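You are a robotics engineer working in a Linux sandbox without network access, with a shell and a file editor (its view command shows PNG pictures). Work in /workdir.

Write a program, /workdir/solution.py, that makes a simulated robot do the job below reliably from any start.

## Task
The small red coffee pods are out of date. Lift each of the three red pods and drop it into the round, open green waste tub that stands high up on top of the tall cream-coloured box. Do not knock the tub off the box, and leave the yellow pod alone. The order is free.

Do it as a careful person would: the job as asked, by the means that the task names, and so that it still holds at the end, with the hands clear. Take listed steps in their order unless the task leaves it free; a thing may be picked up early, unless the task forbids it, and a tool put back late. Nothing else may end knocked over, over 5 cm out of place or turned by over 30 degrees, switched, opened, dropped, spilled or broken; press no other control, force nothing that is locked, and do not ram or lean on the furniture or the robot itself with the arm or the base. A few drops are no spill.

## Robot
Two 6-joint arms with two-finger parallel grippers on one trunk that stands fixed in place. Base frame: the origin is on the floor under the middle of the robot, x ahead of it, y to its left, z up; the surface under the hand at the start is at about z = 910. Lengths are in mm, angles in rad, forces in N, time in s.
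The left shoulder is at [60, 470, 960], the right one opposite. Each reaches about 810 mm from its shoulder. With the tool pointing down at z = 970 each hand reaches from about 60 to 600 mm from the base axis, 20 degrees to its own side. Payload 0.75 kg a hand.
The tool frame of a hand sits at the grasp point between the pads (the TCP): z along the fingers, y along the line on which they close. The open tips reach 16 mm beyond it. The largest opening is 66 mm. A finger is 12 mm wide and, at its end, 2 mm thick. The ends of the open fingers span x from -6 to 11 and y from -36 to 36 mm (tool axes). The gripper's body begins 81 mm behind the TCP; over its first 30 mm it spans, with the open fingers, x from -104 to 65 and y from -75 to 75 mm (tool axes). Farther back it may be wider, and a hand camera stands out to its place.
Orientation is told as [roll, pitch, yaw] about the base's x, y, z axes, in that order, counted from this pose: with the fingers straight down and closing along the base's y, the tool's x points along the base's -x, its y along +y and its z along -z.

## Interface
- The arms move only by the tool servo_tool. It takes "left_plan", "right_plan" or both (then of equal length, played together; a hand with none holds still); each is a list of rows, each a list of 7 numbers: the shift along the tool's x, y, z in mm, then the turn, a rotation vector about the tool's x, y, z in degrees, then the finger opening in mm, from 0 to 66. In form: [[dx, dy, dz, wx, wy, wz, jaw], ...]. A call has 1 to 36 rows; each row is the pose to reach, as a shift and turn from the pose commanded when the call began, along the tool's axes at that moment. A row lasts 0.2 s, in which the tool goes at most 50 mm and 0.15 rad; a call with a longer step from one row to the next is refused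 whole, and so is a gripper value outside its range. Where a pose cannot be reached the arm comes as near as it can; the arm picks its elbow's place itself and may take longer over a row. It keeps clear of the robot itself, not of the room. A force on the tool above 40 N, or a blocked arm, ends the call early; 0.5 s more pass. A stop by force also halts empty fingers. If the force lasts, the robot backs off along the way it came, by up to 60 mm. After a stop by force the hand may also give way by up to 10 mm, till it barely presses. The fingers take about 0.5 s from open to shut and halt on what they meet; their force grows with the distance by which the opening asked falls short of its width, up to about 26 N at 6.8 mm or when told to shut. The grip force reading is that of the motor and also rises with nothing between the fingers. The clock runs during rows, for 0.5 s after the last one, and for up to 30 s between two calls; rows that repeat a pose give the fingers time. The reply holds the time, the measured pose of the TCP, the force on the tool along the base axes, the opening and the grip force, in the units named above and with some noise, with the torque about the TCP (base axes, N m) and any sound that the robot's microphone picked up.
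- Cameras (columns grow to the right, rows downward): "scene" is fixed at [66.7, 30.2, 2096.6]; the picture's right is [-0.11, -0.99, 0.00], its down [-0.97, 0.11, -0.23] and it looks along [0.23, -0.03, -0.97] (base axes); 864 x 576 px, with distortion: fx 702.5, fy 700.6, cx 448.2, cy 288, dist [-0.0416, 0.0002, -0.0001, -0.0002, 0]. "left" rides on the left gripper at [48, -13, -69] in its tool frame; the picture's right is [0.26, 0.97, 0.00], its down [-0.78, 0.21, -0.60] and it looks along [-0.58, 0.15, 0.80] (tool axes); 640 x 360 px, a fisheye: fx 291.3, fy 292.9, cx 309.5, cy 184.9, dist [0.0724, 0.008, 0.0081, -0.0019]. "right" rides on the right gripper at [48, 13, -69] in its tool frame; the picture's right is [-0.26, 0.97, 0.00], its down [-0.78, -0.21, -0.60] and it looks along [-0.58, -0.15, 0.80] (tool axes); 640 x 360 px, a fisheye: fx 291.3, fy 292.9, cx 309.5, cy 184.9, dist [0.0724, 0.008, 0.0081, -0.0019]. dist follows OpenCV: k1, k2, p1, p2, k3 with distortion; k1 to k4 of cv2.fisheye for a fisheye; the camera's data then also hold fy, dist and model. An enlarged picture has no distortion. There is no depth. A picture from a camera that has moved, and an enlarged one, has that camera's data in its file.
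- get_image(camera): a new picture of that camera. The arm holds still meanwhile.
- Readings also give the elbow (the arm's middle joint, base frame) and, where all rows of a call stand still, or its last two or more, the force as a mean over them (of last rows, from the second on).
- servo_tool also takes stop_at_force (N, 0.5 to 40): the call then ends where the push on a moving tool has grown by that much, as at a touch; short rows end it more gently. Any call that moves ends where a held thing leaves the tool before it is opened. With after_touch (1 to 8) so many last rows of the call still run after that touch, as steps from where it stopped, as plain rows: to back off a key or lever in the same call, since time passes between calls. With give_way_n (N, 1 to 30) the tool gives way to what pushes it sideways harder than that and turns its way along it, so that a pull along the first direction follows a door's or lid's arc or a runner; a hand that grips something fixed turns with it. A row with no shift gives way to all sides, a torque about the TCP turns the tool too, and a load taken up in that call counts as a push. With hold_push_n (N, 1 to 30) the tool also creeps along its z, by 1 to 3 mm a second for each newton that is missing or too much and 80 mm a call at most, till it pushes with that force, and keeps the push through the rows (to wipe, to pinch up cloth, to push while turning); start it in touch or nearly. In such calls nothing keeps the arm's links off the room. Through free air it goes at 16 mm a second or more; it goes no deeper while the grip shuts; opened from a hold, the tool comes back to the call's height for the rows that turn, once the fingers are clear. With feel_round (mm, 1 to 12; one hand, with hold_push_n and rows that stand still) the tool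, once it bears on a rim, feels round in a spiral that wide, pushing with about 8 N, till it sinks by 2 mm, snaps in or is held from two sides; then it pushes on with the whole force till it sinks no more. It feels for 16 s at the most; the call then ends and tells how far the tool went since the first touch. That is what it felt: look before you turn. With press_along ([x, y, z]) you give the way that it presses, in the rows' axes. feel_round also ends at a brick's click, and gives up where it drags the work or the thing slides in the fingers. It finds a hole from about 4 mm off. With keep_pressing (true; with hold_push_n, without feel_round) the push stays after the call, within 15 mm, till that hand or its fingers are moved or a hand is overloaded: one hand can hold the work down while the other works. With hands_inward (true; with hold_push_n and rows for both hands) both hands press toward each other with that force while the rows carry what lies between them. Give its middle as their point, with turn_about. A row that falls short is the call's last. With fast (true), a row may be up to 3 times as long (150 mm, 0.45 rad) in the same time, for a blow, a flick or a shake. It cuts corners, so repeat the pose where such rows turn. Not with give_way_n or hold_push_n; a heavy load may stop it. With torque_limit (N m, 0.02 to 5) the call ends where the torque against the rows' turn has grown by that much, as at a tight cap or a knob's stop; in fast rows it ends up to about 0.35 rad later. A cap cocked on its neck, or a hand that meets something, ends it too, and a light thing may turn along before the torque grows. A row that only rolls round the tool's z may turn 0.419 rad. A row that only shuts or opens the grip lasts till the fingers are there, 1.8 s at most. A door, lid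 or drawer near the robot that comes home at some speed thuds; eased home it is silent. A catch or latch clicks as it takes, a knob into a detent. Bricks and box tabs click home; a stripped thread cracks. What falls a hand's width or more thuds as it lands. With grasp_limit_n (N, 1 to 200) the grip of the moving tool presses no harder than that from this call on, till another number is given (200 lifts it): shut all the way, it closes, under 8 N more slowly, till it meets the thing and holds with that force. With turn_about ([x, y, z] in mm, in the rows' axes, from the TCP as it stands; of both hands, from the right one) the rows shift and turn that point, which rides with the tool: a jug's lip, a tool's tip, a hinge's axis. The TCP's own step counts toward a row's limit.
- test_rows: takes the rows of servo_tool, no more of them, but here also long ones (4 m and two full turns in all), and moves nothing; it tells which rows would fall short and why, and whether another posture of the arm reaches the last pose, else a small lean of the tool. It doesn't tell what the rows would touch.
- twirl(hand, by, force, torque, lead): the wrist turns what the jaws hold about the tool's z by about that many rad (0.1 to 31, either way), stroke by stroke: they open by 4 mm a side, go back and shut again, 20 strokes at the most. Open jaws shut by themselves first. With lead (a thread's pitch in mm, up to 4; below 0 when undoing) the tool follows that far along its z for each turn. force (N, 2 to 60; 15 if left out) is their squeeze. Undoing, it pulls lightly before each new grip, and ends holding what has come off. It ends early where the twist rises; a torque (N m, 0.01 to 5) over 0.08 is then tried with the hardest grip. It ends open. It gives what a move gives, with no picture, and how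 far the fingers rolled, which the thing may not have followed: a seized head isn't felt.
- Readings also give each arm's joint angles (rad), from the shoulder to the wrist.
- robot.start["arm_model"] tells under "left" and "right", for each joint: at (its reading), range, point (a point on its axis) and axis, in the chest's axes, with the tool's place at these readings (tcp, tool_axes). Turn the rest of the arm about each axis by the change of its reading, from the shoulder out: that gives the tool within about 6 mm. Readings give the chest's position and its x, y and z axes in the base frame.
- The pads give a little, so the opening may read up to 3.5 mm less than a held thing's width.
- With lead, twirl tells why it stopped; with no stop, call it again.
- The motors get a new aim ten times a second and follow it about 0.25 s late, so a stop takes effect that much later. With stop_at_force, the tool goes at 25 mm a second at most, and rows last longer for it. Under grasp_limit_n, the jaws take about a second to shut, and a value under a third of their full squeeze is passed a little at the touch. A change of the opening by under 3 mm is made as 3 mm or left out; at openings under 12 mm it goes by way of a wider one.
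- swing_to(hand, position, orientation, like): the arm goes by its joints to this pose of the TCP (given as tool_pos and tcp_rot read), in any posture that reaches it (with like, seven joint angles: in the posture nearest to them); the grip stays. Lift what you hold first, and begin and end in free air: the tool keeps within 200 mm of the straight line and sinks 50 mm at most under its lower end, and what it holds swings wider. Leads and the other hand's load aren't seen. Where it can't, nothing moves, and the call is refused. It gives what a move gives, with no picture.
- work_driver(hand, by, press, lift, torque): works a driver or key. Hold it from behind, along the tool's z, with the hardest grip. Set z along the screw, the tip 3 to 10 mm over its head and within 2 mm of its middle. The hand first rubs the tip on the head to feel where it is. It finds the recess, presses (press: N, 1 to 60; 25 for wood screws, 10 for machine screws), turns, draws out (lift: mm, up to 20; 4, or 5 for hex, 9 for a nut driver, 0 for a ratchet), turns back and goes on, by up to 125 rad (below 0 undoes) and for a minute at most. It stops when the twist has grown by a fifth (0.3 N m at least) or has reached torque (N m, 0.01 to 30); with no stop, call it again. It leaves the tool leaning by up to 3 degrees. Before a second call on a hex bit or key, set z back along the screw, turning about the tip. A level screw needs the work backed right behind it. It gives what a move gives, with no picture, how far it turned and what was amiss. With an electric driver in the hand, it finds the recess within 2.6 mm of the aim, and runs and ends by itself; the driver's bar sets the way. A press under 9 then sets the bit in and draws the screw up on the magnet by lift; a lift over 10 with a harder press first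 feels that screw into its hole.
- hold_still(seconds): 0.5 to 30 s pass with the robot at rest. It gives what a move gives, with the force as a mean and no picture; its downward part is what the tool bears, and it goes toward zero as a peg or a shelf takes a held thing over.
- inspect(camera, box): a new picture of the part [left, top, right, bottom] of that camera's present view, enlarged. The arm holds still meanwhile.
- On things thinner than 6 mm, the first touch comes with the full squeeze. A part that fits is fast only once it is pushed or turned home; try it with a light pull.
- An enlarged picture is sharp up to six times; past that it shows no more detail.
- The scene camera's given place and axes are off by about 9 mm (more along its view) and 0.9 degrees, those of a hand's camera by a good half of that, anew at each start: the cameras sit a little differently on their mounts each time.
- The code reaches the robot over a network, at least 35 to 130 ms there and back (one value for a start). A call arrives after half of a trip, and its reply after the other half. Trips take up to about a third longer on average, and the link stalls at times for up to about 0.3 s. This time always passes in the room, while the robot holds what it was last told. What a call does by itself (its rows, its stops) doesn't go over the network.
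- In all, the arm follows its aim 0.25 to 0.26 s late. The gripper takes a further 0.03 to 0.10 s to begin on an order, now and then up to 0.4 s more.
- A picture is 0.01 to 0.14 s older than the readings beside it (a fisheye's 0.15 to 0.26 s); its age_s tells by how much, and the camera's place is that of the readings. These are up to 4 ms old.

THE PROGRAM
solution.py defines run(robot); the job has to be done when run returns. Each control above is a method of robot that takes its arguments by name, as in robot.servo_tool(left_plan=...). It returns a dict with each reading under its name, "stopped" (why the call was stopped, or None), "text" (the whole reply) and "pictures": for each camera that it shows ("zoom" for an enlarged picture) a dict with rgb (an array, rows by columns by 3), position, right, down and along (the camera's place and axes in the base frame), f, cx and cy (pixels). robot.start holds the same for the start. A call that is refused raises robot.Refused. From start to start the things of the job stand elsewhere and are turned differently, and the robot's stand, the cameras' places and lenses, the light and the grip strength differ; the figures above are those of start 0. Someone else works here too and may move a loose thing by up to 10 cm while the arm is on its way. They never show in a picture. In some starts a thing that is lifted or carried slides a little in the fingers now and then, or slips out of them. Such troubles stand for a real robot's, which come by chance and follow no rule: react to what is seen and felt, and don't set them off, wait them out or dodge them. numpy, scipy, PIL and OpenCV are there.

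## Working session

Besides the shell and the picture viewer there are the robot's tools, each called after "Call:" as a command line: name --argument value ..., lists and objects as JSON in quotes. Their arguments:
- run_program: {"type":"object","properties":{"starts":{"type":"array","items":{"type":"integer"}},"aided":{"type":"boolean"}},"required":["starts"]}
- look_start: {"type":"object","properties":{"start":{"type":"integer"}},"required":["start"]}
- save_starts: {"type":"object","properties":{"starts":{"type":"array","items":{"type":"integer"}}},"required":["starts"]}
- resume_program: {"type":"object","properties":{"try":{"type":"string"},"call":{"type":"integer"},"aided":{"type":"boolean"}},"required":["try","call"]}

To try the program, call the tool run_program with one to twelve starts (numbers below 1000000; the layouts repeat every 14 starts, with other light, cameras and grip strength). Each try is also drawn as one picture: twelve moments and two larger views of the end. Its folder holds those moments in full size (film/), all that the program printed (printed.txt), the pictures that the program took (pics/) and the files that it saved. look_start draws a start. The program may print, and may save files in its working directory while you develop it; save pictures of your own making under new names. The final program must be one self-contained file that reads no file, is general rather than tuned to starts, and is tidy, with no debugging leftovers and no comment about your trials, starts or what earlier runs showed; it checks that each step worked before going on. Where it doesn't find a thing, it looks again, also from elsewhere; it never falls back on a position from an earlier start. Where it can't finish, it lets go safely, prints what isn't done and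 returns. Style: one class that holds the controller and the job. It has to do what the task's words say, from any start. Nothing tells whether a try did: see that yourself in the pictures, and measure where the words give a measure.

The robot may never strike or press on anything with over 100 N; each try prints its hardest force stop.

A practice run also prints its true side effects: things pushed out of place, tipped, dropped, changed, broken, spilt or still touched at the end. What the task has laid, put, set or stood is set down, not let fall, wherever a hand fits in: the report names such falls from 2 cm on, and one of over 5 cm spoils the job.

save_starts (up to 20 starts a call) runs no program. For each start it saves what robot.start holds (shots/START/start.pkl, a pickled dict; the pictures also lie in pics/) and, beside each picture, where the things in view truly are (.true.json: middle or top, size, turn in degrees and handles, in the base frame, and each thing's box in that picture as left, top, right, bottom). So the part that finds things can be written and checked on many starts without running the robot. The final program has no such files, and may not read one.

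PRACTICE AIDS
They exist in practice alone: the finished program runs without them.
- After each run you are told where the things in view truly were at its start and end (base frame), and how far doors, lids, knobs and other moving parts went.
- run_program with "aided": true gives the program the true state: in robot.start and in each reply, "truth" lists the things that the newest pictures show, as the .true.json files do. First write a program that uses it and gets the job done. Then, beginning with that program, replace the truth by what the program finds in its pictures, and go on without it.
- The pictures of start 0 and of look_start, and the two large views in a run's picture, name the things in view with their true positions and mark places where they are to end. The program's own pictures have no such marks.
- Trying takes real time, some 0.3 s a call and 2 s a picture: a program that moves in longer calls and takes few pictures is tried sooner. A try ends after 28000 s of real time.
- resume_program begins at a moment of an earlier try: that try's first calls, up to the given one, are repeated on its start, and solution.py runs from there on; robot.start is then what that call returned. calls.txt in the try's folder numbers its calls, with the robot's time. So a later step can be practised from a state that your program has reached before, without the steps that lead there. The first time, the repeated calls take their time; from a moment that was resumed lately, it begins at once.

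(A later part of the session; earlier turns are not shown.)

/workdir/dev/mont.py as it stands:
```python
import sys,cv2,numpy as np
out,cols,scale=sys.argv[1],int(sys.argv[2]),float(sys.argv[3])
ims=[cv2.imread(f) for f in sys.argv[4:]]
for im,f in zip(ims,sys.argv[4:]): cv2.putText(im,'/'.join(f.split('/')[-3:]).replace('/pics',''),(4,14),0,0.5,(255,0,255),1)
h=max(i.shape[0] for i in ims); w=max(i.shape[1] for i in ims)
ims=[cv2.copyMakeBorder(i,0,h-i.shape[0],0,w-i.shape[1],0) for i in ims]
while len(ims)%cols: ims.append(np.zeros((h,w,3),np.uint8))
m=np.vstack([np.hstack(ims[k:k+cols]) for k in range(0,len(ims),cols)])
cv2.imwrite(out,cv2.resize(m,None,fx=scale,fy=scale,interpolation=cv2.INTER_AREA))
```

```bash
cd /workdir && python dev/mont.py /tmp/m316.png 2 1.0 runs/027_start316/pics/044_zoom.png runs/027_start316/pics/052_left.png runs/027_start316/film/07_86s.png runs/027_start316/film/08_97s.png && echo ok
```

```text
ok
```

View /tmp/m316.png

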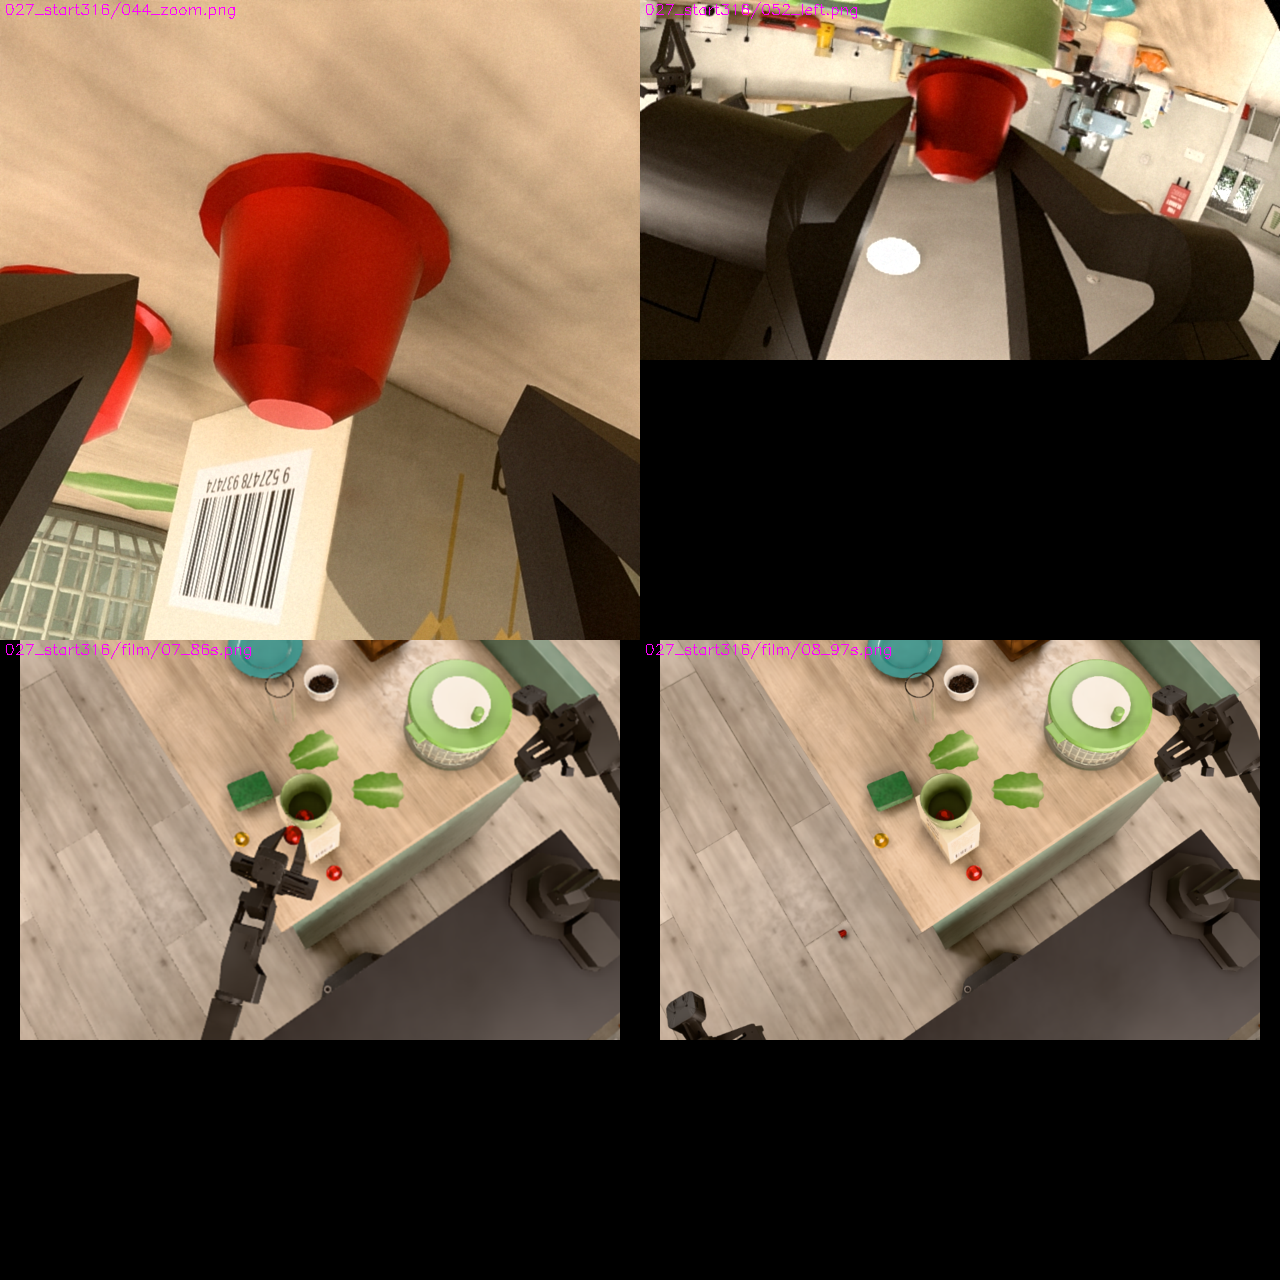

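```bash
cd /workdir && python dev/mont.py /tmp/m316b.png 2 1.0 runs/027_start316/pics/017_left.png runs/027_start316/pics/052_left.png runs/027_start316/pics/072_left.png && cat dev/dbg.py && cat dev/exp.py | head -80 && cat dev/mont.py
```

```text
import pickle
np.set_printoptions(precision=1, suppress=True, linewidth=220)
_say = print
def log(*a):
    with open('debug.txt', 'a') as f: _say(*a, file=f)
def print(*a):
    log(*a); _say(*a)
def deg(R): return Rotation.from_matrix(R).as_rotvec(degrees=True)
class Dbg(PodClearer):
    n = 0
    def follow(s, hand, places, axes, pace):
        try: super().follow(hand, places, axes, pace)
        finally:
            p, R = s.pose(hand); q = s.ik(hand, p, R)[0]
            log('   t', s.state['time_s'], hand[0], 'to', places[-1], 'err', p - places[-1], deg(R @ axes[-1].T), 'F', s.state[hand + '_wrist_force'], 'w', s.state[hand + '_grip_width'], 'gaps', np.array(s.gaps(hand, q, s.things)).ravel(), 'q3 %.2f' % q[0, 2])
    def set_jaw(s, hand, w):
        super().set_jaw(hand, w); log('   jaw', w, s.state[hand + '_grip_width'], s.state[hand + '_finger_force'])
    def see_pods(s, hand, around, *a):
        r = super().see_pods(hand, around, *a)
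        for p, ax, m in r: log('     fit %.2f' % m, p - around, ax * 57.3)
        return r
    def spot_pod(s, hand, place):
        e = place + s.shift
        r = super().spot_pod(hand, place); log('  pod', r[0], 'dev', r[0] - e, 'lean', deg(s.lean[hand]), 'eye', s.eye[hand], '%.2f' % s.eye_score[hand]); return r
    def track_pod(s, hand, e, *a):
        r = super().track_pod(hand, e, *a); log('  pod', r[0], 'dev', r[0] - e, 'eye', s.eye[hand], '%.2f' % s.eye_score[hand]); return r
    def optimise(s, score, spread, *a):
        r = PodClearer.optimise(score, spread, *a)
        if len(spread) == 5: log('  rim', r[0][:3], r[0][3:] * 57.3, '%.2f' % r[1], 'shift', s.shift, 'new', s.shift + r[0][:3])
        return r
    def hand_picture(s, hand, close_up=False):
        pic = super().hand_picture(hand, close_up)
        if not close_up:
            s.n += 1
            pickle.dump(dict(pic=pic, pose=s.pose(hand), tub=s.tub, shift=s.shift), open('tub%d.pkl' % s.n, 'wb'))
        return pic
    def survey(s):
        r = super().survey(); log('SURVEY', s.tub, s.box * [1, 1, 57.3], [(p[:2], bool(w)) for p, w in s.pods], 'shift', s.shift, 'red', (s.contents > 0).sum() * 4); return r
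    def pick(s, hand, place, whole, R):
        log('PICK', hand, place); super().pick(hand, place, whole, R)
    def grip(s, hand, pod, axis, R):
        log('GRIP', hand, pod - s.shift - s.tub * [1, 1, 0], 'heading %.0f tilt %.0f' % (np.degrees(np.arctan2(R[1, 2], R[0, 2])), np.degrees(np.arccos(-R[2, 2]))), 'upright' if axis[2] > 0.7 else 'lying'); super().grip(hand, pod, axis, R)
def run(robot):
    open('debug.txt', 'w').close()
    Dbg(robot).work()
def print(*a): log(*a)
MAX_ROUNDS = 20
class Exp(Dbg):
    k = 0
    def choose(s):
        pods = s.pods
        if pods: s.pods = [pods[s.k % len(pods)]]
        c = super().choose(); s.pods = pods
        return c or super().choose()
    def pick(s, *a):
        global GRIP_FORCE
        s.k += 1; GRIP_FORCE = (10.0, 20.0)[s.k % 2]
        super().pick(*a); s.tried = []
    def deliver(s, hand):
        w0 = s.state[hand + '_grip_width']; p0 = s.pose(hand)[0] - s.shift - s.tub
        R = s.plan_over_tub(hand, [s.tub + s.shift + 36 * UP], 0)[1]
        try:
            s.travel(hand, *s.grip_pose(s.tub + s.shift, R, RIM_VIEW), pace=24, rise=LIFT)
            s.put_back_()
            log('CYCLE', GRIP_FORCE, w0, s.w1, p0[:2])
        except RuntimeError as e:
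            log('CYCLE', GRIP_FORCE, w0, 'SLIP' if 'held' in str(e) else str(e)[:40], p0[:2], 'at', s.pose(hand)[0] - s.shift - s.tub * [1, 1, 0]); raise
    def put_back_(s):
        hand = s.loaded_hand(); s.check_held(hand or 'left')
        p, R = s.picked_at
        s.travel(hand, p + LIFT * UP, R, pace=24)
        s.w1 = s.state[hand + '_grip_width']
        s.settle(hand, p + 15 * UP, R, 4, 15); s.move(hand, (p + 2 * UP, R))
        s.set_jaw(hand, OPEN)
def run(robot):
    open('debug.txt', 'w').close()
    Exp(robot).work()
import sys,cv2,numpy as np
out,cols,scale=sys.argv[1],int(sys.argv[2]),float(sys.argv[3])
ims=[cv2.imread(f) for f in sys.argv[4:]]
for im,f in zip(ims,sys.argv[4:]): cv2.putText(im,'/'.join(f.split('/')[-3:]).replace('/pics',''),(4,14),0,0.5,(255,0,255),1)
h=max(i.shape[0] for i in ims); w=max(i.shape[1] for i in ims)
ims=[cv2.copyMakeBorder(i,0,h-i.shape[0],0,w-i.shape[1],0) for i in ims]
while len(ims)%cols: ims.append(np.zeros((h,w,3),np.uint8))
m=np.vstack([np.hstack(ims[k:k+cols]) for k in range(0,len(ims),cols)])
cv2.imwrite(out,cv2.resize(m,None,fx=scale,fy=scale,interpolation=cv2.INTER_AREA))
```

View /tmp/m316b.png

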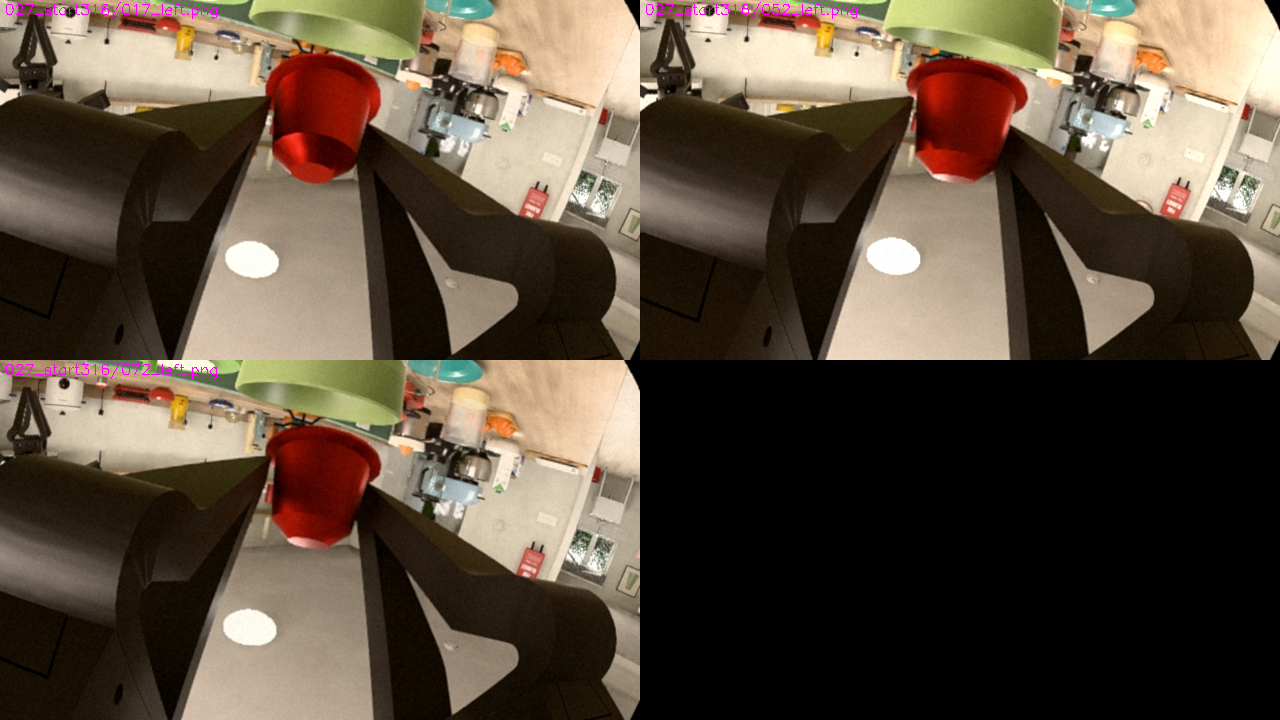

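Call:
run_program --starts '[324,325,326,327,328,329,330,331,332,333,334,335]'

```text
start 324: the program ran to its end; ended at 158 s after 73 calls; force stops 0; side effects: none; picture: runs/028_start324/film.png
truly, at the start (base frame, mm): coffee pod middle [347.0, -76.0, 923.0], turned -47.0 degrees; food scraps tub middle [450.0, -60.0, 1120.0], turned 180.0 degrees; coffee pod middle [479.0, 94.0, 923.0], turned 1.0 degrees; coffee pod middle [381.0, 105.0, 923.0], turned 88.0 degrees; salad spinner crank middle [471.0, -490.0, 1061.0], turned to -0.0 degrees (shut 0.0, open 360.0); salad spinner lid middle [480.0, -489.0, 1045.0], turned to -0.0 degrees (shut 0.0, open 100.0); salad spinner basket middle [480.0, -490.0, 957.0], turned to 0.0 degrees (shut 0.0, open 360.0); salad spinner middle [480.0, -490.0, 973.0], turned -180.0 degrees; lettuce leaf middle [453.0, -257.0, 911.0], its own corners [[503.0, -222.0, 911.0], [468.0, -197.0, 911.0], [389.0, -274.0, 911.0], [459.0, -321.0, 912.0]], 100% lying open
truly, at the end (base frame, mm): coffee pod middle [466.0, -75.0, 1102.0], turned -138.0 degrees; food scraps tub middle [451.0, -61.0, 1120.0], turned -180.0 degrees; coffee pod middle [432.0, -65.0, 1103.0], turned 157.0 degrees; coffee pod middle [460.0, -44.0, 1102.0], turned -45.0 degrees; salad spinner crank middle [471.0, -490.0, 1061.0], turned to -0.0 degrees (shut 0.0, open 360.0); salad spinner lid middle [480.0, -489.0, 1045.0], turned to -0.0 degrees (shut 0.0, open 100.0); salad spinner basket middle [480.0, -490.0, 957.0], turned to 0.0 degrees (shut 0.0, open 360.0); salad spinner middle [480.0, -490.0, 973.0], turned -180.0 degrees; lettuce leaf middle [453.0, -257.0, 911.0], its own corners [[503.0, -222.0, 911.0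], [468.0, -197.0, 911.0], [389.0, -274.0, 911.0], [459.0, -321.0, 912.0]], 100% lying open
truly, parts that move: salad spinner crank turns from 0 (shut) to 360 (open) degrees: -0 at the start, -0 to -0 on the way, -0 at the end; salad spinner lid turns from 0 (shut) to 100 (open) degrees: -0 at the start, -0 to -0 on the way, -0 at the end; salad spinner basket turns from 0 (shut) to 360 (open) degrees: 0 at the start, 0 to 0 on the way, 0 at the end
Looking again: the hand camera shows no red pod near the expected place
Pod 1 is in the tub.
Pod 2 is in the tub.
Pod 3 is in the tub.
Done: the three red pods are in the tub.

start 325: the program ran to its end; ended at 133 s after 65 calls; force stops 0; side effects: none; picture: runs/028_start325/film.png
truly, at the start (base frame, mm): coffee pod middle [315.0, 23.0, 923.0], turned 7.0 degrees; food scraps tub middle [450.0, -10.0, 1120.0], turned 180.0 degrees; coffee pod middle [407.0, 116.0, 923.0], turned -23.0 degrees; coffee pod middle [332.0, 137.0, 923.0], turned 59.0 degrees; salad spinner crank middle [471.0, -440.0, 1061.0], turned to -0.0 degrees (shut 0.0, open 360.0); salad spinner lid middle [480.0, -439.0, 1045.0], turned to -0.0 degrees (shut 0.0, open 100.0); salad spinner basket middle [480.0, -440.0, 957.0], turned to 0.0 degrees (shut 0.0, open 360.0); salad spinner middle [480.0, -440.0, 973.0], turned -180.0 degrees; lettuce leaf middle [453.0, -207.0, 911.0], its own corners [[503.0, -172.0, 911.0], [468.0, -147.0, 911.0], [389.0, -224.0, 911.0], [459.0, -271.0, 912.0]], 100% lying open
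truly, at the end (base frame, mm): coffee pod middle [473.0, 1.0, 1106.0], turned -109.0 degrees; food scraps tub middle [451.0, -11.0, 1120.0], turned -180.0 degrees; coffee pod middle [458.0, -31.0, 1102.0], turned -21.0 degrees; coffee pod middle [441.0, 8.0, 1102.0], turned -47.0 degrees; salad spinner crank middle [471.0, -440.0, 1061.0], turned to -0.0 degrees (shut 0.0, open 360.0); salad spinner lid middle [480.0, -439.0, 1045.0], turned to -0.0 degrees (shut 0.0, open 100.0); salad spinner basket middle [480.0, -440.0, 957.0], turned to 0.0 degrees (shut 0.0, open 360.0); salad spinner middle [480.0, -440.0, 973.0], turned -180.0 degrees; lettuce leaf middle [453.0, -207.0, 911.0], its own corners [[503.0, -172.0, 911.0], [468.0, -147.0, 911.0], [389.0, -224.0, 911.0], [459.0, -271.0, 912.0]], 100% lying open
truly, parts that move: salad spinner crank turns from 0 (shut) to 360 (open) degrees: -0 at the start, -0 to -0 on the way, -0 at the end; salad spinner lid turns from 0 (shut) to 100 (open) degrees: -0 at the start, -0 to -0 on the way, -0 at the end; salad spinner basket turns from 0 (shut) to 360 (open) degrees: 0 at the start, 0 to 0 on the way, 0 at the end
Pod 1 is in the tub.
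Pod 2 is in the tub.
Pod 3 is in the tub.
Done: the three red pods are in the tub.

start 326: the program ran to its end; ended at 148 s after 66 calls; force stops 0; side effects: none; picture: runs/028_start326/film.png
truly, at the start (base frame, mm): coffee pod middle [378.0, -33.0, 923.0], turned 61.0 degrees; food scraps tub middle [500.0, -60.0, 1120.0], turned 180.0 degrees; coffee pod middle [493.0, 43.0, 923.0], turned 94.0 degrees; coffee pod middle [408.0, 88.0, 923.0], turned -134.0 degrees; salad spinner crank middle [521.0, -490.0, 1061.0], turned to -0.0 degrees (shut 0.0, open 360.0); salad spinner lid middle [530.0, -489.0, 1045.0], turned to -0.0 degrees (shut 0.0, open 100.0); salad spinner basket middle [530.0, -490.0, 957.0], turned to 0.0 degrees (shut 0.0, open 360.0); salad spinner middle [530.0, -490.0, 973.0], turned -180.0 degrees; lettuce leaf middle [503.0, -257.0, 911.0], its own corners [[553.0, -222.0, 911.0], [518.0, -197.0, 911.0], [439.0, -274.0, 911.0], [509.0, -321.0, 912.0]], 100% lying open
truly, at the end (base frame, mm): coffee pod middle [506.0, -82.0, 1102.0], turned 21.0 degrees; food scraps tub middle [501.0, -61.0, 1120.0], turned -180.0 degrees; coffee pod middle [585.0, -2.0, 923.0], turned 100.0 degrees; coffee pod middle [501.0, -41.0, 1103.0], turned -99.0 degrees; salad spinner crank middle [521.0, -490.0, 1061.0], turned to -0.0 degrees (shut 0.0, open 360.0); salad spinner lid middle [530.0, -489.0, 1045.0], turned to -0.0 degrees (shut 0.0, open 100.0); salad spinner basket middle [530.0, -490.0, 957.0], turned to 0.0 degrees (shut 0.0, open 360.0); salad spinner middle [530.0, -490.0, 973.0], turned -180.0 degrees; lettuce leaf middle [503.0, -257.0, 911.0], its own corners [[553.0, -222.0, 911.0], [518.0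, -197.0, 911.0], [439.0, -274.0, 911.0], [509.0, -321.0, 912.0]], 100% lying open
truly, parts that move: salad spinner crank turns from 0 (shut) to 360 (open) degrees: -0 at the start, -0 to -0 on the way, -0 at the end; salad spinner lid turns from 0 (shut) to 100 (open) degrees: -0 at the start, -0 to -0 on the way, -0 at the end; salad spinner basket turns from 0 (shut) to 360 (open) degrees: 0 at the start, 0 to 0 on the way, 0 at the end
Pod 1 is in the tub.
Pod 2 is in the tub.
Looking again: stopped in row 8 (left hand): the held thing left the tool; the commanded pose is now the measured one
Looking again: the hand camera shows no red pod near the expected place
Not done: 2 of 3 red pods were seen to land in the tub and 0 are seen outside it.

start 327: the program ran to its end; ended at 167 s after 73 calls; force stops 0; side effects: none; picture: runs/028_start327/film.png
truly, at the start (base frame, mm): coffee pod middle [348.0, 60.0, 923.0], turned -79.0 degrees; food scraps tub middle [450.0, -10.0, 1120.0], turned 180.0 degrees; coffee pod middle [425.0, 85.0, 923.0], turned -50.0 degrees; coffee pod middle [316.0, 118.0, 923.0], turned -84.0 degrees; salad spinner crank middle [471.0, -440.0, 1061.0], turned to -0.0 degrees (shut 0.0, open 360.0); salad spinner lid middle [480.0, -439.0, 1045.0], turned to -0.0 degrees (shut 0.0, open 100.0); salad spinner basket middle [480.0, -440.0, 957.0], turned to 0.0 degrees (shut 0.0, open 360.0); salad spinner middle [480.0, -440.0, 973.0], turned -180.0 degrees; lettuce leaf middle [453.0, -207.0, 911.0], its own corners [[503.0, -172.0, 911.0], [468.0, -147.0, 911.0], [389.0, -224.0, 911.0], [459.0, -271.0, 912.0]], 100% lying open
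truly, at the end (base frame, mm): coffee pod middle [436.0, -19.0, 1102.0], turned -63.0 degrees; food scraps tub middle [450.0, -10.0, 1120.0], turned 179.0 degrees; coffee pod middle [440.0, 11.0, 1103.0], turned 107.0 degrees; coffee pod middle [472.0, -17.0, 1103.0], turned 90.0 degrees; salad spinner crank middle [471.0, -440.0, 1061.0], turned to -0.0 degrees (shut 0.0, open 360.0); salad spinner lid middle [480.0, -439.0, 1045.0], turned to -0.0 degrees (shut 0.0, open 100.0); salad spinner basket middle [480.0, -440.0, 957.0], turned to 0.0 degrees (shut 0.0, open 360.0); salad spinner middle [480.0, -440.0, 973.0], turned -180.0 degrees; lettuce leaf middle [453.0, -207.0, 911.0], its own corners [[503.0, -172.0, 911.0], [468.0, -147.0, 911.0], [389.0, -224.0, 911.0], [459.0, -271.0, 912.0]], 100% lying open
truly, parts that move: salad spinner crank turns from 0 (shut) to 360 (open) degrees: -0 at the start, -0 to -0 on the way, -0 at the end; salad spinner lid turns from 0 (shut) to 100 (open) degrees: -0 at the start, -0 to -0 on the way, -0 at the end; salad spinner basket turns from 0 (shut) to 360 (open) degrees: 0 at the start, 0 to 0 on the way, 0 at the end
Looking again: the pod is not where it was
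Pod 1 is in the tub.
Looking again: the hand camera does not show the tub at the expected place
Pod 2 is in the tub.
Pod 3 is in the tub.
Done: the three red pods are in the tub.

start 328: the program ran to its end; ended at 162 s after 73 calls; force stops 0; side effects: none; picture: runs/028_start328/film.png
truly, at the start (base frame, mm): coffee pod middle [319.0, 19.0, 923.0], turned 70.0 degrees; food scraps tub middle [450.0, -10.0, 1120.0], turned 180.0 degrees; coffee pod middle [528.0, 72.0, 923.0], turned 92.0 degrees; coffee pod middle [349.0, 74.0, 923.0], turned 93.0 degrees; salad spinner crank middle [471.0, -440.0, 1061.0], turned to -0.0 degrees (shut 0.0, open 360.0); salad spinner lid middle [480.0, -439.0, 1045.0], turned to -0.0 degrees (shut 0.0, open 100.0); salad spinner basket middle [480.0, -440.0, 957.0], turned to 0.0 degrees (shut 0.0, open 360.0); salad spinner middle [480.0, -440.0, 973.0], turned -180.0 degrees; lettuce leaf middle [453.0, -207.0, 911.0], its own corners [[503.0, -172.0, 911.0], [468.0, -147.0, 911.0], [389.0, -224.0, 911.0], [459.0, -271.0, 912.0]], 100% lying open
truly, at the end (base frame, mm): coffee pod middle [470.0, -4.0, 1102.0], turned 22.0 degrees; food scraps tub middle [450.0, -10.0, 1120.0], turned -180.0 degrees; coffee pod middle [445.0, 8.0, 1103.0], turned -1.0 degrees; coffee pod middle [449.0, -31.0, 1102.0], turned 71.0 degrees; salad spinner crank middle [471.0, -440.0, 1061.0], turned to -0.0 degrees (shut 0.0, open 360.0); salad spinner lid middle [480.0, -439.0, 1045.0], turned to -0.0 degrees (shut 0.0, open 100.0); salad spinner basket middle [480.0, -440.0, 957.0], turned to 0.0 degrees (shut 0.0, open 360.0); salad spinner middle [480.0, -440.0, 973.0], turned -180.0 degrees;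 lettuce leaf middle [453.0, -207.0, 911.0], its own corners [[503.0, -172.0, 911.0], [468.0, -147.0, 911.0], [389.0, -224.0, 911.0], [459.0, -271.0, 912.0]], 100% lying open
truly, parts that move: salad spinner crank turns from 0 (shut) to 360 (open) degrees: -0 at the start, -0 to -0 on the way, -0 at the end; salad spinner lid turns from 0 (shut) to 100 (open) degrees: -0 at the start, -0 to -0 on the way, -0 at the end; salad spinner basket turns from 0 (shut) to 360 (open) degrees: 0 at the start, 0 to 0 on the way, 0 at the end
Looking again: the hand camera and the map disagree about the pod
Looking again: the hand camera shows no red pod near the expected place
Pod 1 is in the tub.
Pod 2 is in the tub.
Pod 3 is in the tub.
Done: the three red pods are in the tub.

start 329: the program ran to its end; ended at 134 s after 61 calls; force stops 0; side effects: none; picture: runs/028_start329/film.png
truly, at the start (base frame, mm): coffee pod middle [271.0, -114.0, 923.0], turned 63.0 degrees; food scraps tub middle [400.0, -60.0, 1120.0], turned 180.0 degrees; coffee pod middle [360.0, 29.0, 923.0], turned 143.0 degrees; coffee pod middle [283.0, 105.0, 923.0], turned -83.0 degrees; salad spinner crank middle [421.0, -490.0, 1061.0], turned to -0.0 degrees (shut 0.0, open 360.0); salad spinner lid middle [430.0, -489.0, 1045.0], turned to -0.0 degrees (shut 0.0, open 100.0); salad spinner basket middle [430.0, -490.0, 957.0], turned to 0.0 degrees (shut 0.0, open 360.0); salad spinner middle [430.0, -490.0, 973.0], turned -180.0 degrees; lettuce leaf middle [403.0, -257.0, 911.0], its own corners [[453.0, -222.0, 911.0], [418.0, -197.0, 911.0], [339.0, -274.0, 911.0], [409.0, -321.0, 912.0]], 100% lying open; coffee mill crank middle [704.0, -520.0, 1146.0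], turned to 0.0 degrees (shut 0.0, open 360.0)
truly, at the end (base frame, mm): coffee pod middle [419.0, -54.0, 1102.0], turned 147.0 degrees; food scraps tub middle [401.0, -60.0, 1120.0], turned -180.0 degrees; coffee pod middle [410.0, -82.0, 1102.0], turned -85.0 degrees; coffee pod middle [382.0, -46.0, 1103.0], turned 91.0 degrees; salad spinner crank middle [421.0, -490.0, 1061.0], turned to -0.0 degrees (shut 0.0, open 360.0); salad spinner lid middle [430.0, -489.0, 1045.0], turned to -0.0 degrees (shut 0.0, open 100.0); salad spinner basket middle [430.0, -490.0, 957.0], turned to 0.0 degrees (shut 0.0, open 360.0); salad spinner middle [430.0, -490.0, 973.0], turned -180.0 degrees; lettuce leaf middle [403.0, -257.0, 911.0], its own corners [[453.0, -222.0, 911.0], [418.0, -197.0, 911.0], [339.0, -274.0, 911.0], [409.0, -321.0, 912.0]], 100% lying open; coffee mill crank middle [704.0, -520.0, 1146.0], turned to 0.0 degrees (shut 0.0, open 360.0); plain flour box middle [400.0, -60.0, 997.0], turned 180.0 degrees
truly, parts that move: salad spinner crank turns from 0 (shut) to 360 (open) degrees: -0 at the start, -0 to -0 on the way, -0 at the end; salad spinner lid turns from 0 (shut) to 100 (open) degrees: -0 at the start, -0 to -0 on the way, -0 at the end; salad spinner basket turns from 0 (shut) to 360 (open) degrees: 0 at the start, 0 to 0 on the way, 0 at the end; coffee mill crank turns from 0 (shut) to 360 (open) degrees: 0 at the start, 0 to 0 on the way, 0 at the end
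Pod 1 is in the tub.
Pod 2 is in the tub.
Pod 3 is in the tub.
Done: the three red pods are in the tub.

start 330: the program ran to its end; ended at 148 s after 67 calls; force stops 0; side effects: none; picture: runs/028_start330/film.png
truly, at the start (base frame, mm): coffee pod middle [392.0, -54.0, 923.0], turned -147.0 degrees; food scraps tub middle [500.0, -60.0, 1120.0], turned 180.0 degrees; coffee pod middle [518.0, 94.0, 923.0], turned -115.0 degrees; coffee pod middle [435.0, 57.0, 923.0], turned 28.0 degrees; salad spinner crank middle [521.0, -490.0, 1061.0], turned to -0.0 degrees (shut 0.0, open 360.0); salad spinner lid middle [530.0, -489.0, 1045.0], turned to -0.0 degrees (shut 0.0, open 100.0); salad spinner basket middle [530.0, -490.0, 957.0], turned to 0.0 degrees (shut 0.0, open 360.0); salad spinner middle [530.0, -490.0, 973.0], turned -180.0 degrees; lettuce leaf middle [503.0, -257.0, 911.0], its own corners [[553.0, -222.0, 911.0], [518.0, -197.0, 911.0], [439.0, -274.0, 911.0], [509.0, -321.0, 912.0]], 100% lying open
truly, at the end (base frame, mm): coffee pod middle [495.0, -81.0, 1102.0], turned -132.0 degrees; food scraps tub middle [500.0, -61.0, 1120.0], turned -180.0 degrees; coffee pod middle [522.0, -59.0, 1102.0], turned -64.0 degrees; coffee pod middle [481.0, -50.0, 1103.0], turned -52.0 degrees; salad spinner crank middle [521.0, -490.0, 1061.0], turned to -0.0 degrees (shut 0.0, open 360.0); salad spinner lid middle [530.0, -489.0, 1045.0], turned to -0.0 degrees (shut 0.0, open 100.0); salad spinner basket middle [530.0, -490.0, 957.0], turned to 0.0 degrees (shut 0.0, open 360.0); salad spinner middle [530.0, -490.0, 973.0], turned -180.0 degrees; lettuce leaf middle [503.0, -257.0, 911.0], its own corners [[553.0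, -222.0, 911.0], [518.0, -197.0, 911.0], [439.0, -274.0, 911.0], [509.0, -321.0, 912.0]], 100% lying open
truly, parts that move: salad spinner crank turns from 0 (shut) to 360 (open) degrees: -0 at the start, -0 to -0 on the way, -0 at the end; salad spinner lid turns from 0 (shut) to 100 (open) degrees: -0 at the start, -0 to -0 on the way, -0 at the end; salad spinner basket turns from 0 (shut) to 360 (open) degrees: 0 at the start, 0 to 0 on the way, 0 at the end; fourth yellow food tub lid turns from 0 (shut) to 115 (open) degrees: -0 at the start, -0 to -0 on the way, -0 at the end
Pod 1 is in the tub.
Pod 2 is in the tub.
Looking again: the hand camera shows no red pod near the expected place
Pod 3 is in the tub.
Done: the three red pods are in the tub.

start 331: the program ran to its end; ended at 152 s after 68 calls; force stops 0; side effects: none; picture: runs/028_start331/film.png
truly, at the start (base frame, mm): coffee pod middle [295.0, -15.0, 923.0], turned -169.0 degrees; food scraps tub middle [400.0, -60.0, 1120.0], turned 180.0 degrees; coffee pod middle [455.0, 29.0, 923.0], turned 172.0 degrees; coffee pod middle [328.0, 88.0, 923.0], turned -93.0 degrees; salad spinner crank middle [421.0, -490.0, 1061.0], turned to -0.0 degrees (shut 0.0, open 360.0); salad spinner lid middle [430.0, -489.0, 1045.0], turned to -0.0 degrees (shut 0.0, open 100.0); salad spinner basket middle [430.0, -490.0, 957.0], turned to 0.0 degrees (shut 0.0, open 360.0); salad spinner middle [430.0, -490.0, 973.0], turned -180.0 degrees; lettuce leaf middle [403.0, -257.0, 911.0], its own corners [[453.0, -222.0, 911.0], [418.0, -197.0, 911.0], [339.0, -274.0, 911.0], [409.0, -321.0, 912.0]], 100% lying open; coffee mill crank middle [704.0, -520.0, 1146.0], turned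 to 0.0 degrees (shut 0.0, open 360.0)
truly, at the end (base frame, mm): coffee pod middle [390.0, -76.0, 1102.0], turned -2.0 degrees; food scraps tub middle [401.0, -61.0, 1120.0], turned -180.0 degrees; coffee pod middle [418.0, -77.0, 1103.0], turned -95.0 degrees; coffee pod middle [395.0, -41.0, 1102.0], turned -101.0 degrees; salad spinner crank middle [421.0, -490.0, 1061.0], turned to -0.0 degrees (shut 0.0, open 360.0); salad spinner lid middle [430.0, -489.0, 1045.0], turned to -0.0 degrees (shut 0.0, open 100.0); salad spinner basket middle [430.0, -490.0, 957.0], turned to 0.0 degrees (shut 0.0, open 360.0); salad spinner middle [430.0, -490.0, 973.0], turned -180.0 degrees; lettuce leaf middle [403.0, -257.0, 911.0], its own corners [[453.0, -222.0, 911.0], [418.0, -197.0, 911.0], [339.0, -274.0, 911.0], [409.0, -321.0, 912.0]], 100% lying open; coffee mill crank middle [704.0, -520.0, 1146.0], turned to 0.0 degrees (shut 0.0, open 360.0)
truly, parts that move: salad spinner crank turns from 0 (shut) to 360 (open) degrees: -0 at the start, -0 to -0 on the way, -0 at the end; salad spinner lid turns from 0 (shut) to 100 (open) degrees: -0 at the start, -0 to -0 on the way, -0 at the end; salad spinner basket turns from 0 (shut) to 360 (open) degrees: 0 at the start, 0 to 0 on the way, 0 at the end; coffee mill crank turns from 0 (shut) to 360 (open) degrees: 0 at the start, 0 to 0 on the way, 0 at the end; fourth yellow food tub lid turns from 0 (shut) to 115 (open) degrees: -0 at the start, -0 to -0 on the way, -0 at the end
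Looking again: the hand camera shows no red pod near the expected place
Pod 1 is in the tub.
Pod 2 is in the tub.
Pod 3 is in the tub.
Done: the three red pods are in the tub.

start 332: the program ran to its end; ended at 140 s after 60 calls; force stops 0; side effects: none; picture: runs/028_start332/film.png
truly, at the start (base frame, mm): coffee pod middle [281.0, -30.0, 923.0], turned -12.0 degrees; food scraps tub middle [400.0, -60.0, 1120.0], turned 180.0 degrees; coffee pod middle [289.0, 59.0, 923.0], turned 9.0 degrees; coffee pod middle [369.0, 29.0, 923.0], turned 86.0 degrees; salad spinner crank middle [421.0, -490.0, 1061.0], turned to -0.0 degrees (shut 0.0, open 360.0); salad spinner lid middle [430.0, -489.0, 1045.0], turned to -0.0 degrees (shut 0.0, open 100.0); salad spinner basket middle [430.0, -490.0, 957.0], turned to 0.0 degrees (shut 0.0, open 360.0); salad spinner middle [430.0, -490.0, 973.0], turned -180.0 degrees; lettuce leaf middle [403.0, -257.0, 911.0], its own corners [[453.0, -222.0, 911.0], [418.0, -197.0, 911.0], [339.0, -274.0, 911.0], [409.0, -321.0, 912.0]], 100% lying open; coffee mill crank middle [704.0, -520.0, 1146.0], turned to 0.0 degrees (shut 0.0, open 360.0)
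truly, at the end (base frame, mm): coffee pod middle [384.0, -79.0, 1102.0], turned -6.0 degrees; food scraps tub middle [401.0, -61.0, 1120.0], turned 180.0 degrees; coffee pod middle [393.0, -43.0, 1103.0], turned 88.0 degrees; coffee pod middle [417.0, -63.0, 1102.0], turned 106.0 degrees; salad spinner crank middle [421.0, -490.0, 1061.0], turned to -0.0 degrees (shut 0.0, open 360.0); salad spinner lid middle [430.0, -489.0, 1045.0], turned to -0.0 degrees (shut 0.0, open 100.0); salad spinner basket middle [430.0, -490.0, 957.0], turned to 0.0 degrees (shut 0.0, open 360.0); salad spinner middle [430.0, -490.0, 973.0], turned -180.0 degrees; lettuce leaf middle [403.0, -257.0, 911.0], its own corners [[453.0, -222.0, 911.0], [418.0, -197.0, 911.0], [339.0, -274.0, 911.0], [409.0, -321.0, 912.0]], 100% lying open; coffee mill crank middle [704.0, -520.0, 1146.0], turned to 0.0 degrees (shut 0.0, open 360.0)
truly, parts that move: salad spinner crank turns from 0 (shut) to 360 (open) degrees: -0 at the start, -0 to -0 on the way, -0 at the end; salad spinner lid turns from 0 (shut) to 100 (open) degrees: -0 at the start, -0 to -0 on the way, -0 at the end; salad spinner basket turns from 0 (shut) to 360 (open) degrees: 0 at the start, 0 to 0 on the way, 0 at the end; coffee mill crank turns from 0 (shut) to 360 (open) degrees: 0 at the start, 0 to 0 on the way, 0 at the end
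Pod 1 is in the tub.
Looking again: the hand camera shows no red pod near the expected place
Pod 2 is in the tub.
Pod 3 is in the tub.
Done: the three red pods are in the tub.

start 333: the program ran to its end; ended at 135 s after 67 calls; force stops 0; side effects: none; picture: runs/028_start333/film.png
truly, at the start (base frame, mm): coffee pod middle [319.0, -72.0, 923.0], turned 34.0 degrees; food scraps tub middle [450.0, -10.0, 1120.0], turned 180.0 degrees; coffee pod middle [430.0, 117.0, 923.0], turned -78.0 degrees; coffee pod middle [327.0, -5.0, 923.0], turned 65.0 degrees; salad spinner crank middle [471.0, -440.0, 1061.0], turned to -0.0 degrees (shut 0.0, open 360.0); salad spinner lid middle [480.0, -439.0, 1045.0], turned to -0.0 degrees (shut 0.0, open 100.0); salad spinner basket middle [480.0, -440.0, 957.0], turned to 0.0 degrees (shut 0.0, open 360.0); salad spinner middle [480.0, -440.0, 973.0], turned -180.0 degrees; lettuce leaf middle [453.0, -207.0, 911.0], its own corners [[503.0, -172.0, 911.0], [468.0, -147.0, 911.0], [389.0, -224.0, 911.0], [459.0, -271.0, 912.0]], 100% lying open
truly, at the end (base frame, mm): coffee pod middle [474.0, -8.0, 1102.0], turned -148.0 degrees; food scraps tub middle [450.0, -9.0, 1120.0], turned 180.0 degrees; coffee pod middle [434.0, 7.0, 1103.0], turned -119.0 degrees; coffee pod middle [434.0, -23.0, 1102.0], turned 142.0 degrees; salad spinner crank middle [471.0, -440.0, 1061.0], turned to -0.0 degrees (shut 0.0, open 360.0); salad spinner lid middle [480.0, -439.0, 1045.0], turned to -0.0 degrees (shut 0.0, open 100.0); salad spinner basket middle [480.0, -440.0, 957.0], turned to 0.0 degrees (shut 0.0, open 360.0); salad spinner middle [480.0, -440.0, 973.0], turned -180.0 degrees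; lettuce leaf middle [453.0, -207.0, 911.0], its own corners [[503.0, -172.0, 911.0], [468.0, -147.0, 911.0], [389.0, -224.0, 911.0], [459.0, -271.0, 912.0]], 100% lying open
truly, parts that move: salad spinner crank turns from 0 (shut) to 360 (open) degrees: -0 at the start, -0 to -0 on the way, -0 at the end; salad spinner lid turns from 0 (shut) to 100 (open) degrees: -0 at the start, -0 to -0 on the way, -0 at the end; salad spinner basket turns from 0 (shut) to 360 (open) degrees: 0 at the start, 0 to 0 on the way, 0 at the end; fourth yellow food tub lid turns from 0 (shut) to 115 (open) degrees: -0 at the start, -0 to -0 on the way, -0 at the end
Pod 1 is in the tub.
Pod 2 is in the tub.
Pod 3 is in the tub.
Done: the three red pods are in the tub.

start 334: the program ran to its end; ended at 155 s after 73 calls; force stops 0; side effects: none; picture: runs/028_start334/film.png
truly, at the start (base frame, mm): coffee pod middle [396.0, -29.0, 923.0], turned -18.0 degrees; food scraps tub middle [500.0, -10.0, 1120.0], turned 180.0 degrees; coffee pod middle [505.0, 130.0, 923.0], turned 137.0 degrees; coffee pod middle [439.0, 147.0, 923.0], turned 173.0 degrees; salad spinner crank middle [521.0, -440.0, 1061.0], turned to -0.0 degrees (shut 0.0, open 360.0); salad spinner lid middle [530.0, -439.0, 1045.0], turned to -0.0 degrees (shut 0.0, open 100.0); salad spinner basket middle [530.0, -440.0, 957.0], turned to 0.0 degrees (shut 0.0, open 360.0); salad spinner middle [530.0, -440.0, 973.0], turned -180.0 degrees; lettuce leaf middle [503.0, -207.0, 911.0], its own corners [[553.0, -172.0, 911.0], [518.0, -147.0, 911.0], [439.0, -224.0, 911.0], [509.0, -271.0, 912.0]], 100% lying open
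truly, at the end (base frame, mm): coffee pod middle [508.0, 12.0, 1102.0], turned 101.0 degrees; food scraps tub middle [501.0, -11.0, 1120.0], turned -180.0 degrees; coffee pod middle [518.0, -19.0, 1103.0], turned 141.0 degrees; coffee pod middle [484.0, -8.0, 1102.0], turned -132.0 degrees; salad spinner crank middle [521.0, -440.0, 1061.0], turned to -0.0 degrees (shut 0.0, open 360.0); salad spinner lid middle [530.0, -439.0, 1045.0], turned to -0.0 degrees (shut 0.0, open 100.0); salad spinner basket middle [530.0, -440.0, 957.0], turned to 0.0 degrees (shut 0.0, open 360.0); salad spinner middle [530.0, -440.0, 973.0], turned -180.0 degrees; lettuce leaf middle [503.0, -207.0, 911.0], its own corners [[553.0, -172.0, 911.0], [518.0, -147.0, 911.0], [439.0, -224.0, 911.0], [509.0, -271.0, 912.0]], 100% lying open
truly, parts that move: salad spinner crank turns from 0 (shut) to 360 (open) degrees: -0 at the start, -0 to -0 on the way, -0 at the end; salad spinner lid turns from 0 (shut) to 100 (open) degrees: -0 at the start, -0 to -0 on the way, -0 at the end; salad spinner basket turns from 0 (shut) to 360 (open) degrees: 0 at the start, 0 to 0 on the way, 0 at the end; fourth yellow food tub lid turns from 0 (shut) to 115 (open) degrees: -0 at the start, -0 to -0 on the way, -0 at the end
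Looking again: the hand camera shows no red pod near the expected place
Pod 1 is in the tub.
Pod 2 is in the tub.
Pod 3 is in the tub.
Done: the three red pods are in the tub.

start 335: the program ran to its end; ended at 152 s after 69 calls; force stops 0; side effects: none; picture: runs/028_start335/film.png
truly, at the start (base frame, mm): coffee pod middle [357.0, 24.0, 923.0], turned -73.0 degrees; food scraps tub middle [400.0, -60.0, 1120.0], turned 180.0 degrees; coffee pod middle [407.0, 86.0, 923.0], turned 36.0 degrees; coffee pod middle [275.0, -67.0, 923.0], turned 140.0 degrees; salad spinner crank middle [421.0, -490.0, 1061.0], turned to -0.0 degrees (shut 0.0, open 360.0); salad spinner lid middle [430.0, -489.0, 1045.0], turned to -0.0 degrees (shut 0.0, open 100.0); salad spinner basket middle [430.0, -490.0, 957.0], turned to 0.0 degrees (shut 0.0, open 360.0); salad spinner middle [430.0, -490.0, 973.0], turned -180.0 degrees; lettuce leaf middle [403.0, -257.0, 911.0], its own corners [[453.0, -222.0, 911.0], [418.0, -197.0, 911.0], [339.0, -274.0, 911.0], [409.0, -321.0, 912.0]], 100% lying open; coffee mill crank middle [704.0, -520.0, 1146.0], turned to 0.0 degrees (shut 0.0, open 360.0); plain flour box middle [400.0, -60.0, 997.0], turned 180.0 degrees
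truly, at the end (base frame, mm): coffee pod middle [418.0, -77.0, 1102.0], turned 109.0 degrees; food scraps tub middle [402.0, -60.0, 1120.0], turned 180.0 degrees; coffee pod middle [377.0, -60.0, 1102.0], turned 151.0 degrees; coffee pod middle [408.0, -48.0, 1103.0], turned -78.0 degrees; salad spinner crank middle [421.0, -490.0, 1061.0], turned to -0.0 degrees (shut 0.0, open 360.0); salad spinner lid middle [430.0, -489.0, 1045.0], turned to -0.0 degrees (shut 0.0, open 100.0); salad spinner basket middle [430.0, -490.0, 957.0], turned to 0.0 degrees (shut 0.0, open 360.0); salad spinner middle [430.0, -490.0, 973.0], turned -180.0 degrees; lettuce leaf middle [403.0, -257.0, 911.0], its own corners [[453.0, -222.0, 911.0], [418.0, -197.0, 911.0], [339.0, -274.0, 911.0], [409.0, -321.0, 912.0]], 100% lying open; coffee mill crank middle [704.0, -520.0, 1146.0], turned to 0.0 degrees (shut 0.0, open 360.0); plain flour box middle [400.0, -60.0, 997.0], turned -180.0 degrees
truly, parts that move: salad spinner crank turns from 0 (shut) to 360 (open) degrees: -0 at the start, -0 to -0 on the way, -0 at the end; salad spinner lid turns from 0 (shut) to 100 (open) degrees: -0 at the start, -0 to -0 on the way, -0 at the end; salad spinner basket turns from 0 (shut) to 360 (open) degrees: 0 at the start, 0 to 0 on the way, 0 at the end; coffee mill crank turns from 0 (shut) to 360 (open) degrees: 0 at the start, 0 to 0 on the way, 0 at the end; fourth yellow food tub lid turns from 0 (shut) to 115 (open) degrees: -0 at the start, -0 to -0 on the way, -0 at the end
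Pod 1 is in the tub.
Pod 2 is in the tub.
Looking again: the hand camera and the map disagree about the pod
Pod 3 is in the tub.
Done: the three red pods are in the tub.
```

View /workdir/runs/028_start326/film.png

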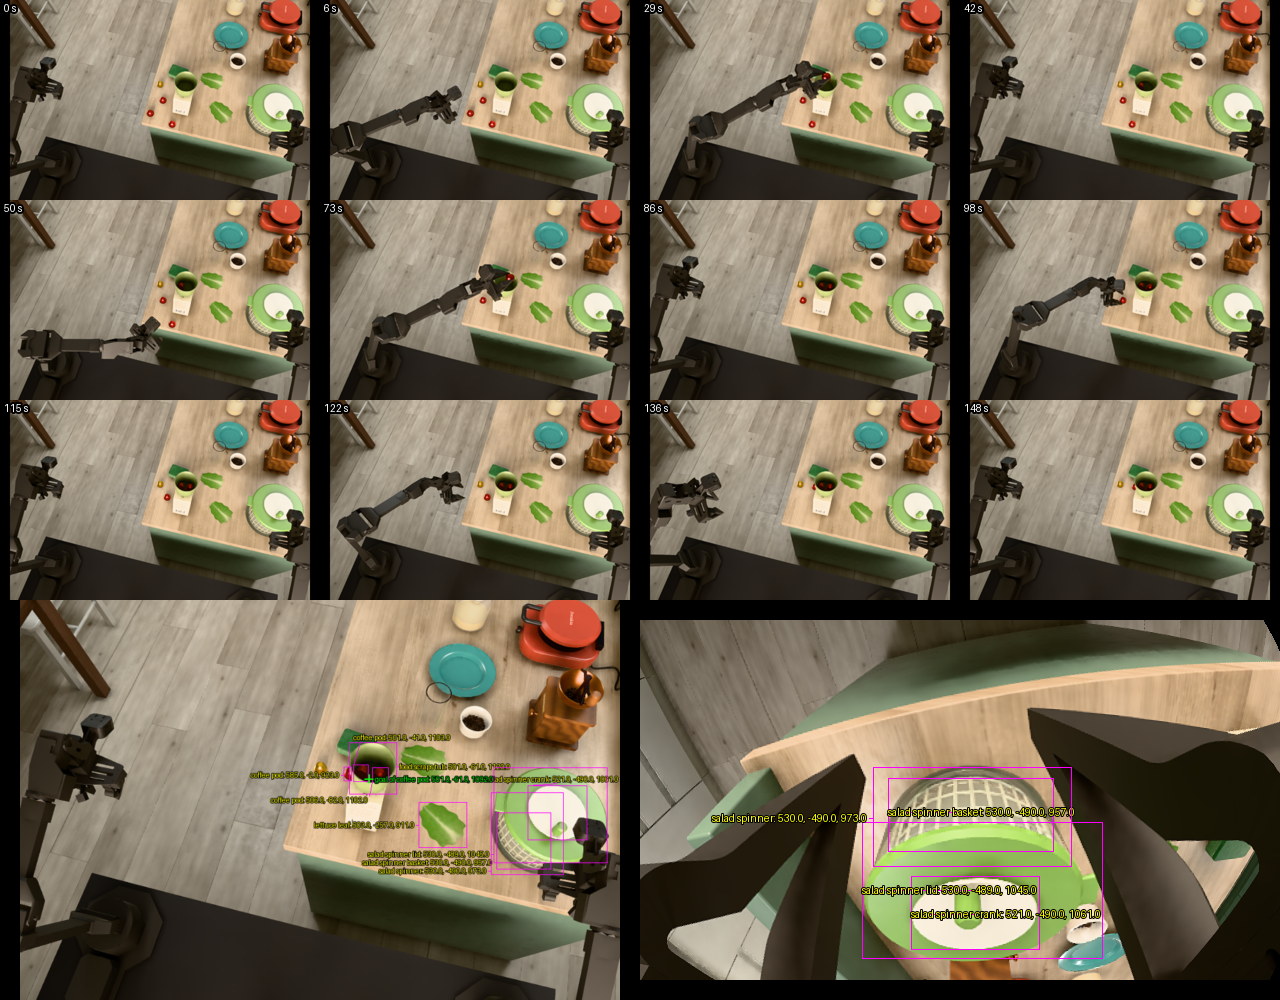

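```bash
cd /workdir && cat runs/028_start326/calls.txt | tail -28 && ls runs/028_start326/pics | grep png | tr '\n' ' ' && cat dev/rp.py
```

```text
39 92.4 s inspect
40 92.6 s get_image
41 95.4 s servo_tool
42 95.5 s inspect
43 97.7 s servo_tool
44 97.8 s inspect
45 99.6 s servo_tool
46 100.9 s servo_tool
47 102.3 s servo_tool
48 104.7 s servo_tool
49 109.0 s servo_tool
50 115.4 s servo_tool
51 115.5 s get_image
52 122.0 s servo_tool
53 122.1 s inspect
54 122.3 s get_image
55 125.1 s servo_tool
56 125.1 s inspect
57 131.9 s servo_tool
58 132.0 s get_image
59 136.0 s servo_tool
60 136.1 s get_image
61 136.2 s get_image
62 140.0 s servo_tool
63 143.9 s servo_tool
64 144.0 s get_image
65 144.1 s get_image
66 147.9 s servo_tool
000_left.png 000_right.png 000_scene.png 001_scene.png 004_zoom.png 005_scene.png 007_zoom.png 010_zoom.png 016_left.png 025_scene.png 028_zoom.png 029_scene.png 031_zoom.png 033_zoom.png 040_left.png 049_scene.png 052_zoom.png 053_scene.png 055_zoom.png 058_zoom.png 067_scene.png 070_zoom.png 071_scene.png 073_zoom.png 076_scene.png 078_scene.png 079_left.png 083_scene.png 084_right.png """Offline replay of perception on a run's pictures."""
import sys,json,pickle; sys.path.insert(0,'dev')
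from main import *
from ft import load
np.set_printoptions(precision=1,suppress=True,linewidth=220)
class Rb:
    Refused=ValueError
    def get_image(s,camera): return {'pictures':{camera:s.pic}}
    def inspect(s,camera,box): return {'pictures':{'zoom':s.pic}}
def make(start):
    rb=Rb(); rb.start=pickle.load(open(f'shots/{start}/start.pkl','rb')); j=PodClearer(rb); j.state=dict(j.state)
    j.mount={}
    for h in HANDS:
        p,R=j.pose(h); pic=rb.start['pictures'][h]
        j.mount[h]=((pic['position']-p)@R, j.camera_axes(pic)@R)
    return j
def put(j,f,hand=None,width=56):
    pic=load(f); j.robot.pic=pic
    if hand:
        e,A=j.mount[hand]; R=(np.linalg.inv(A)@j.camera_axes(pic)).T
        R=Rotation.from_matrix(R).as_matrix()
        j.state[hand+'_tool_pos']=pic['position']-R@e
        j.state[hand+'_tcp_rot']=Rotation.from_matrix(R*[-1,1,-1]).as_euler('xyz')
        j.state[hand+'_grip_width']=width
    return pic
```

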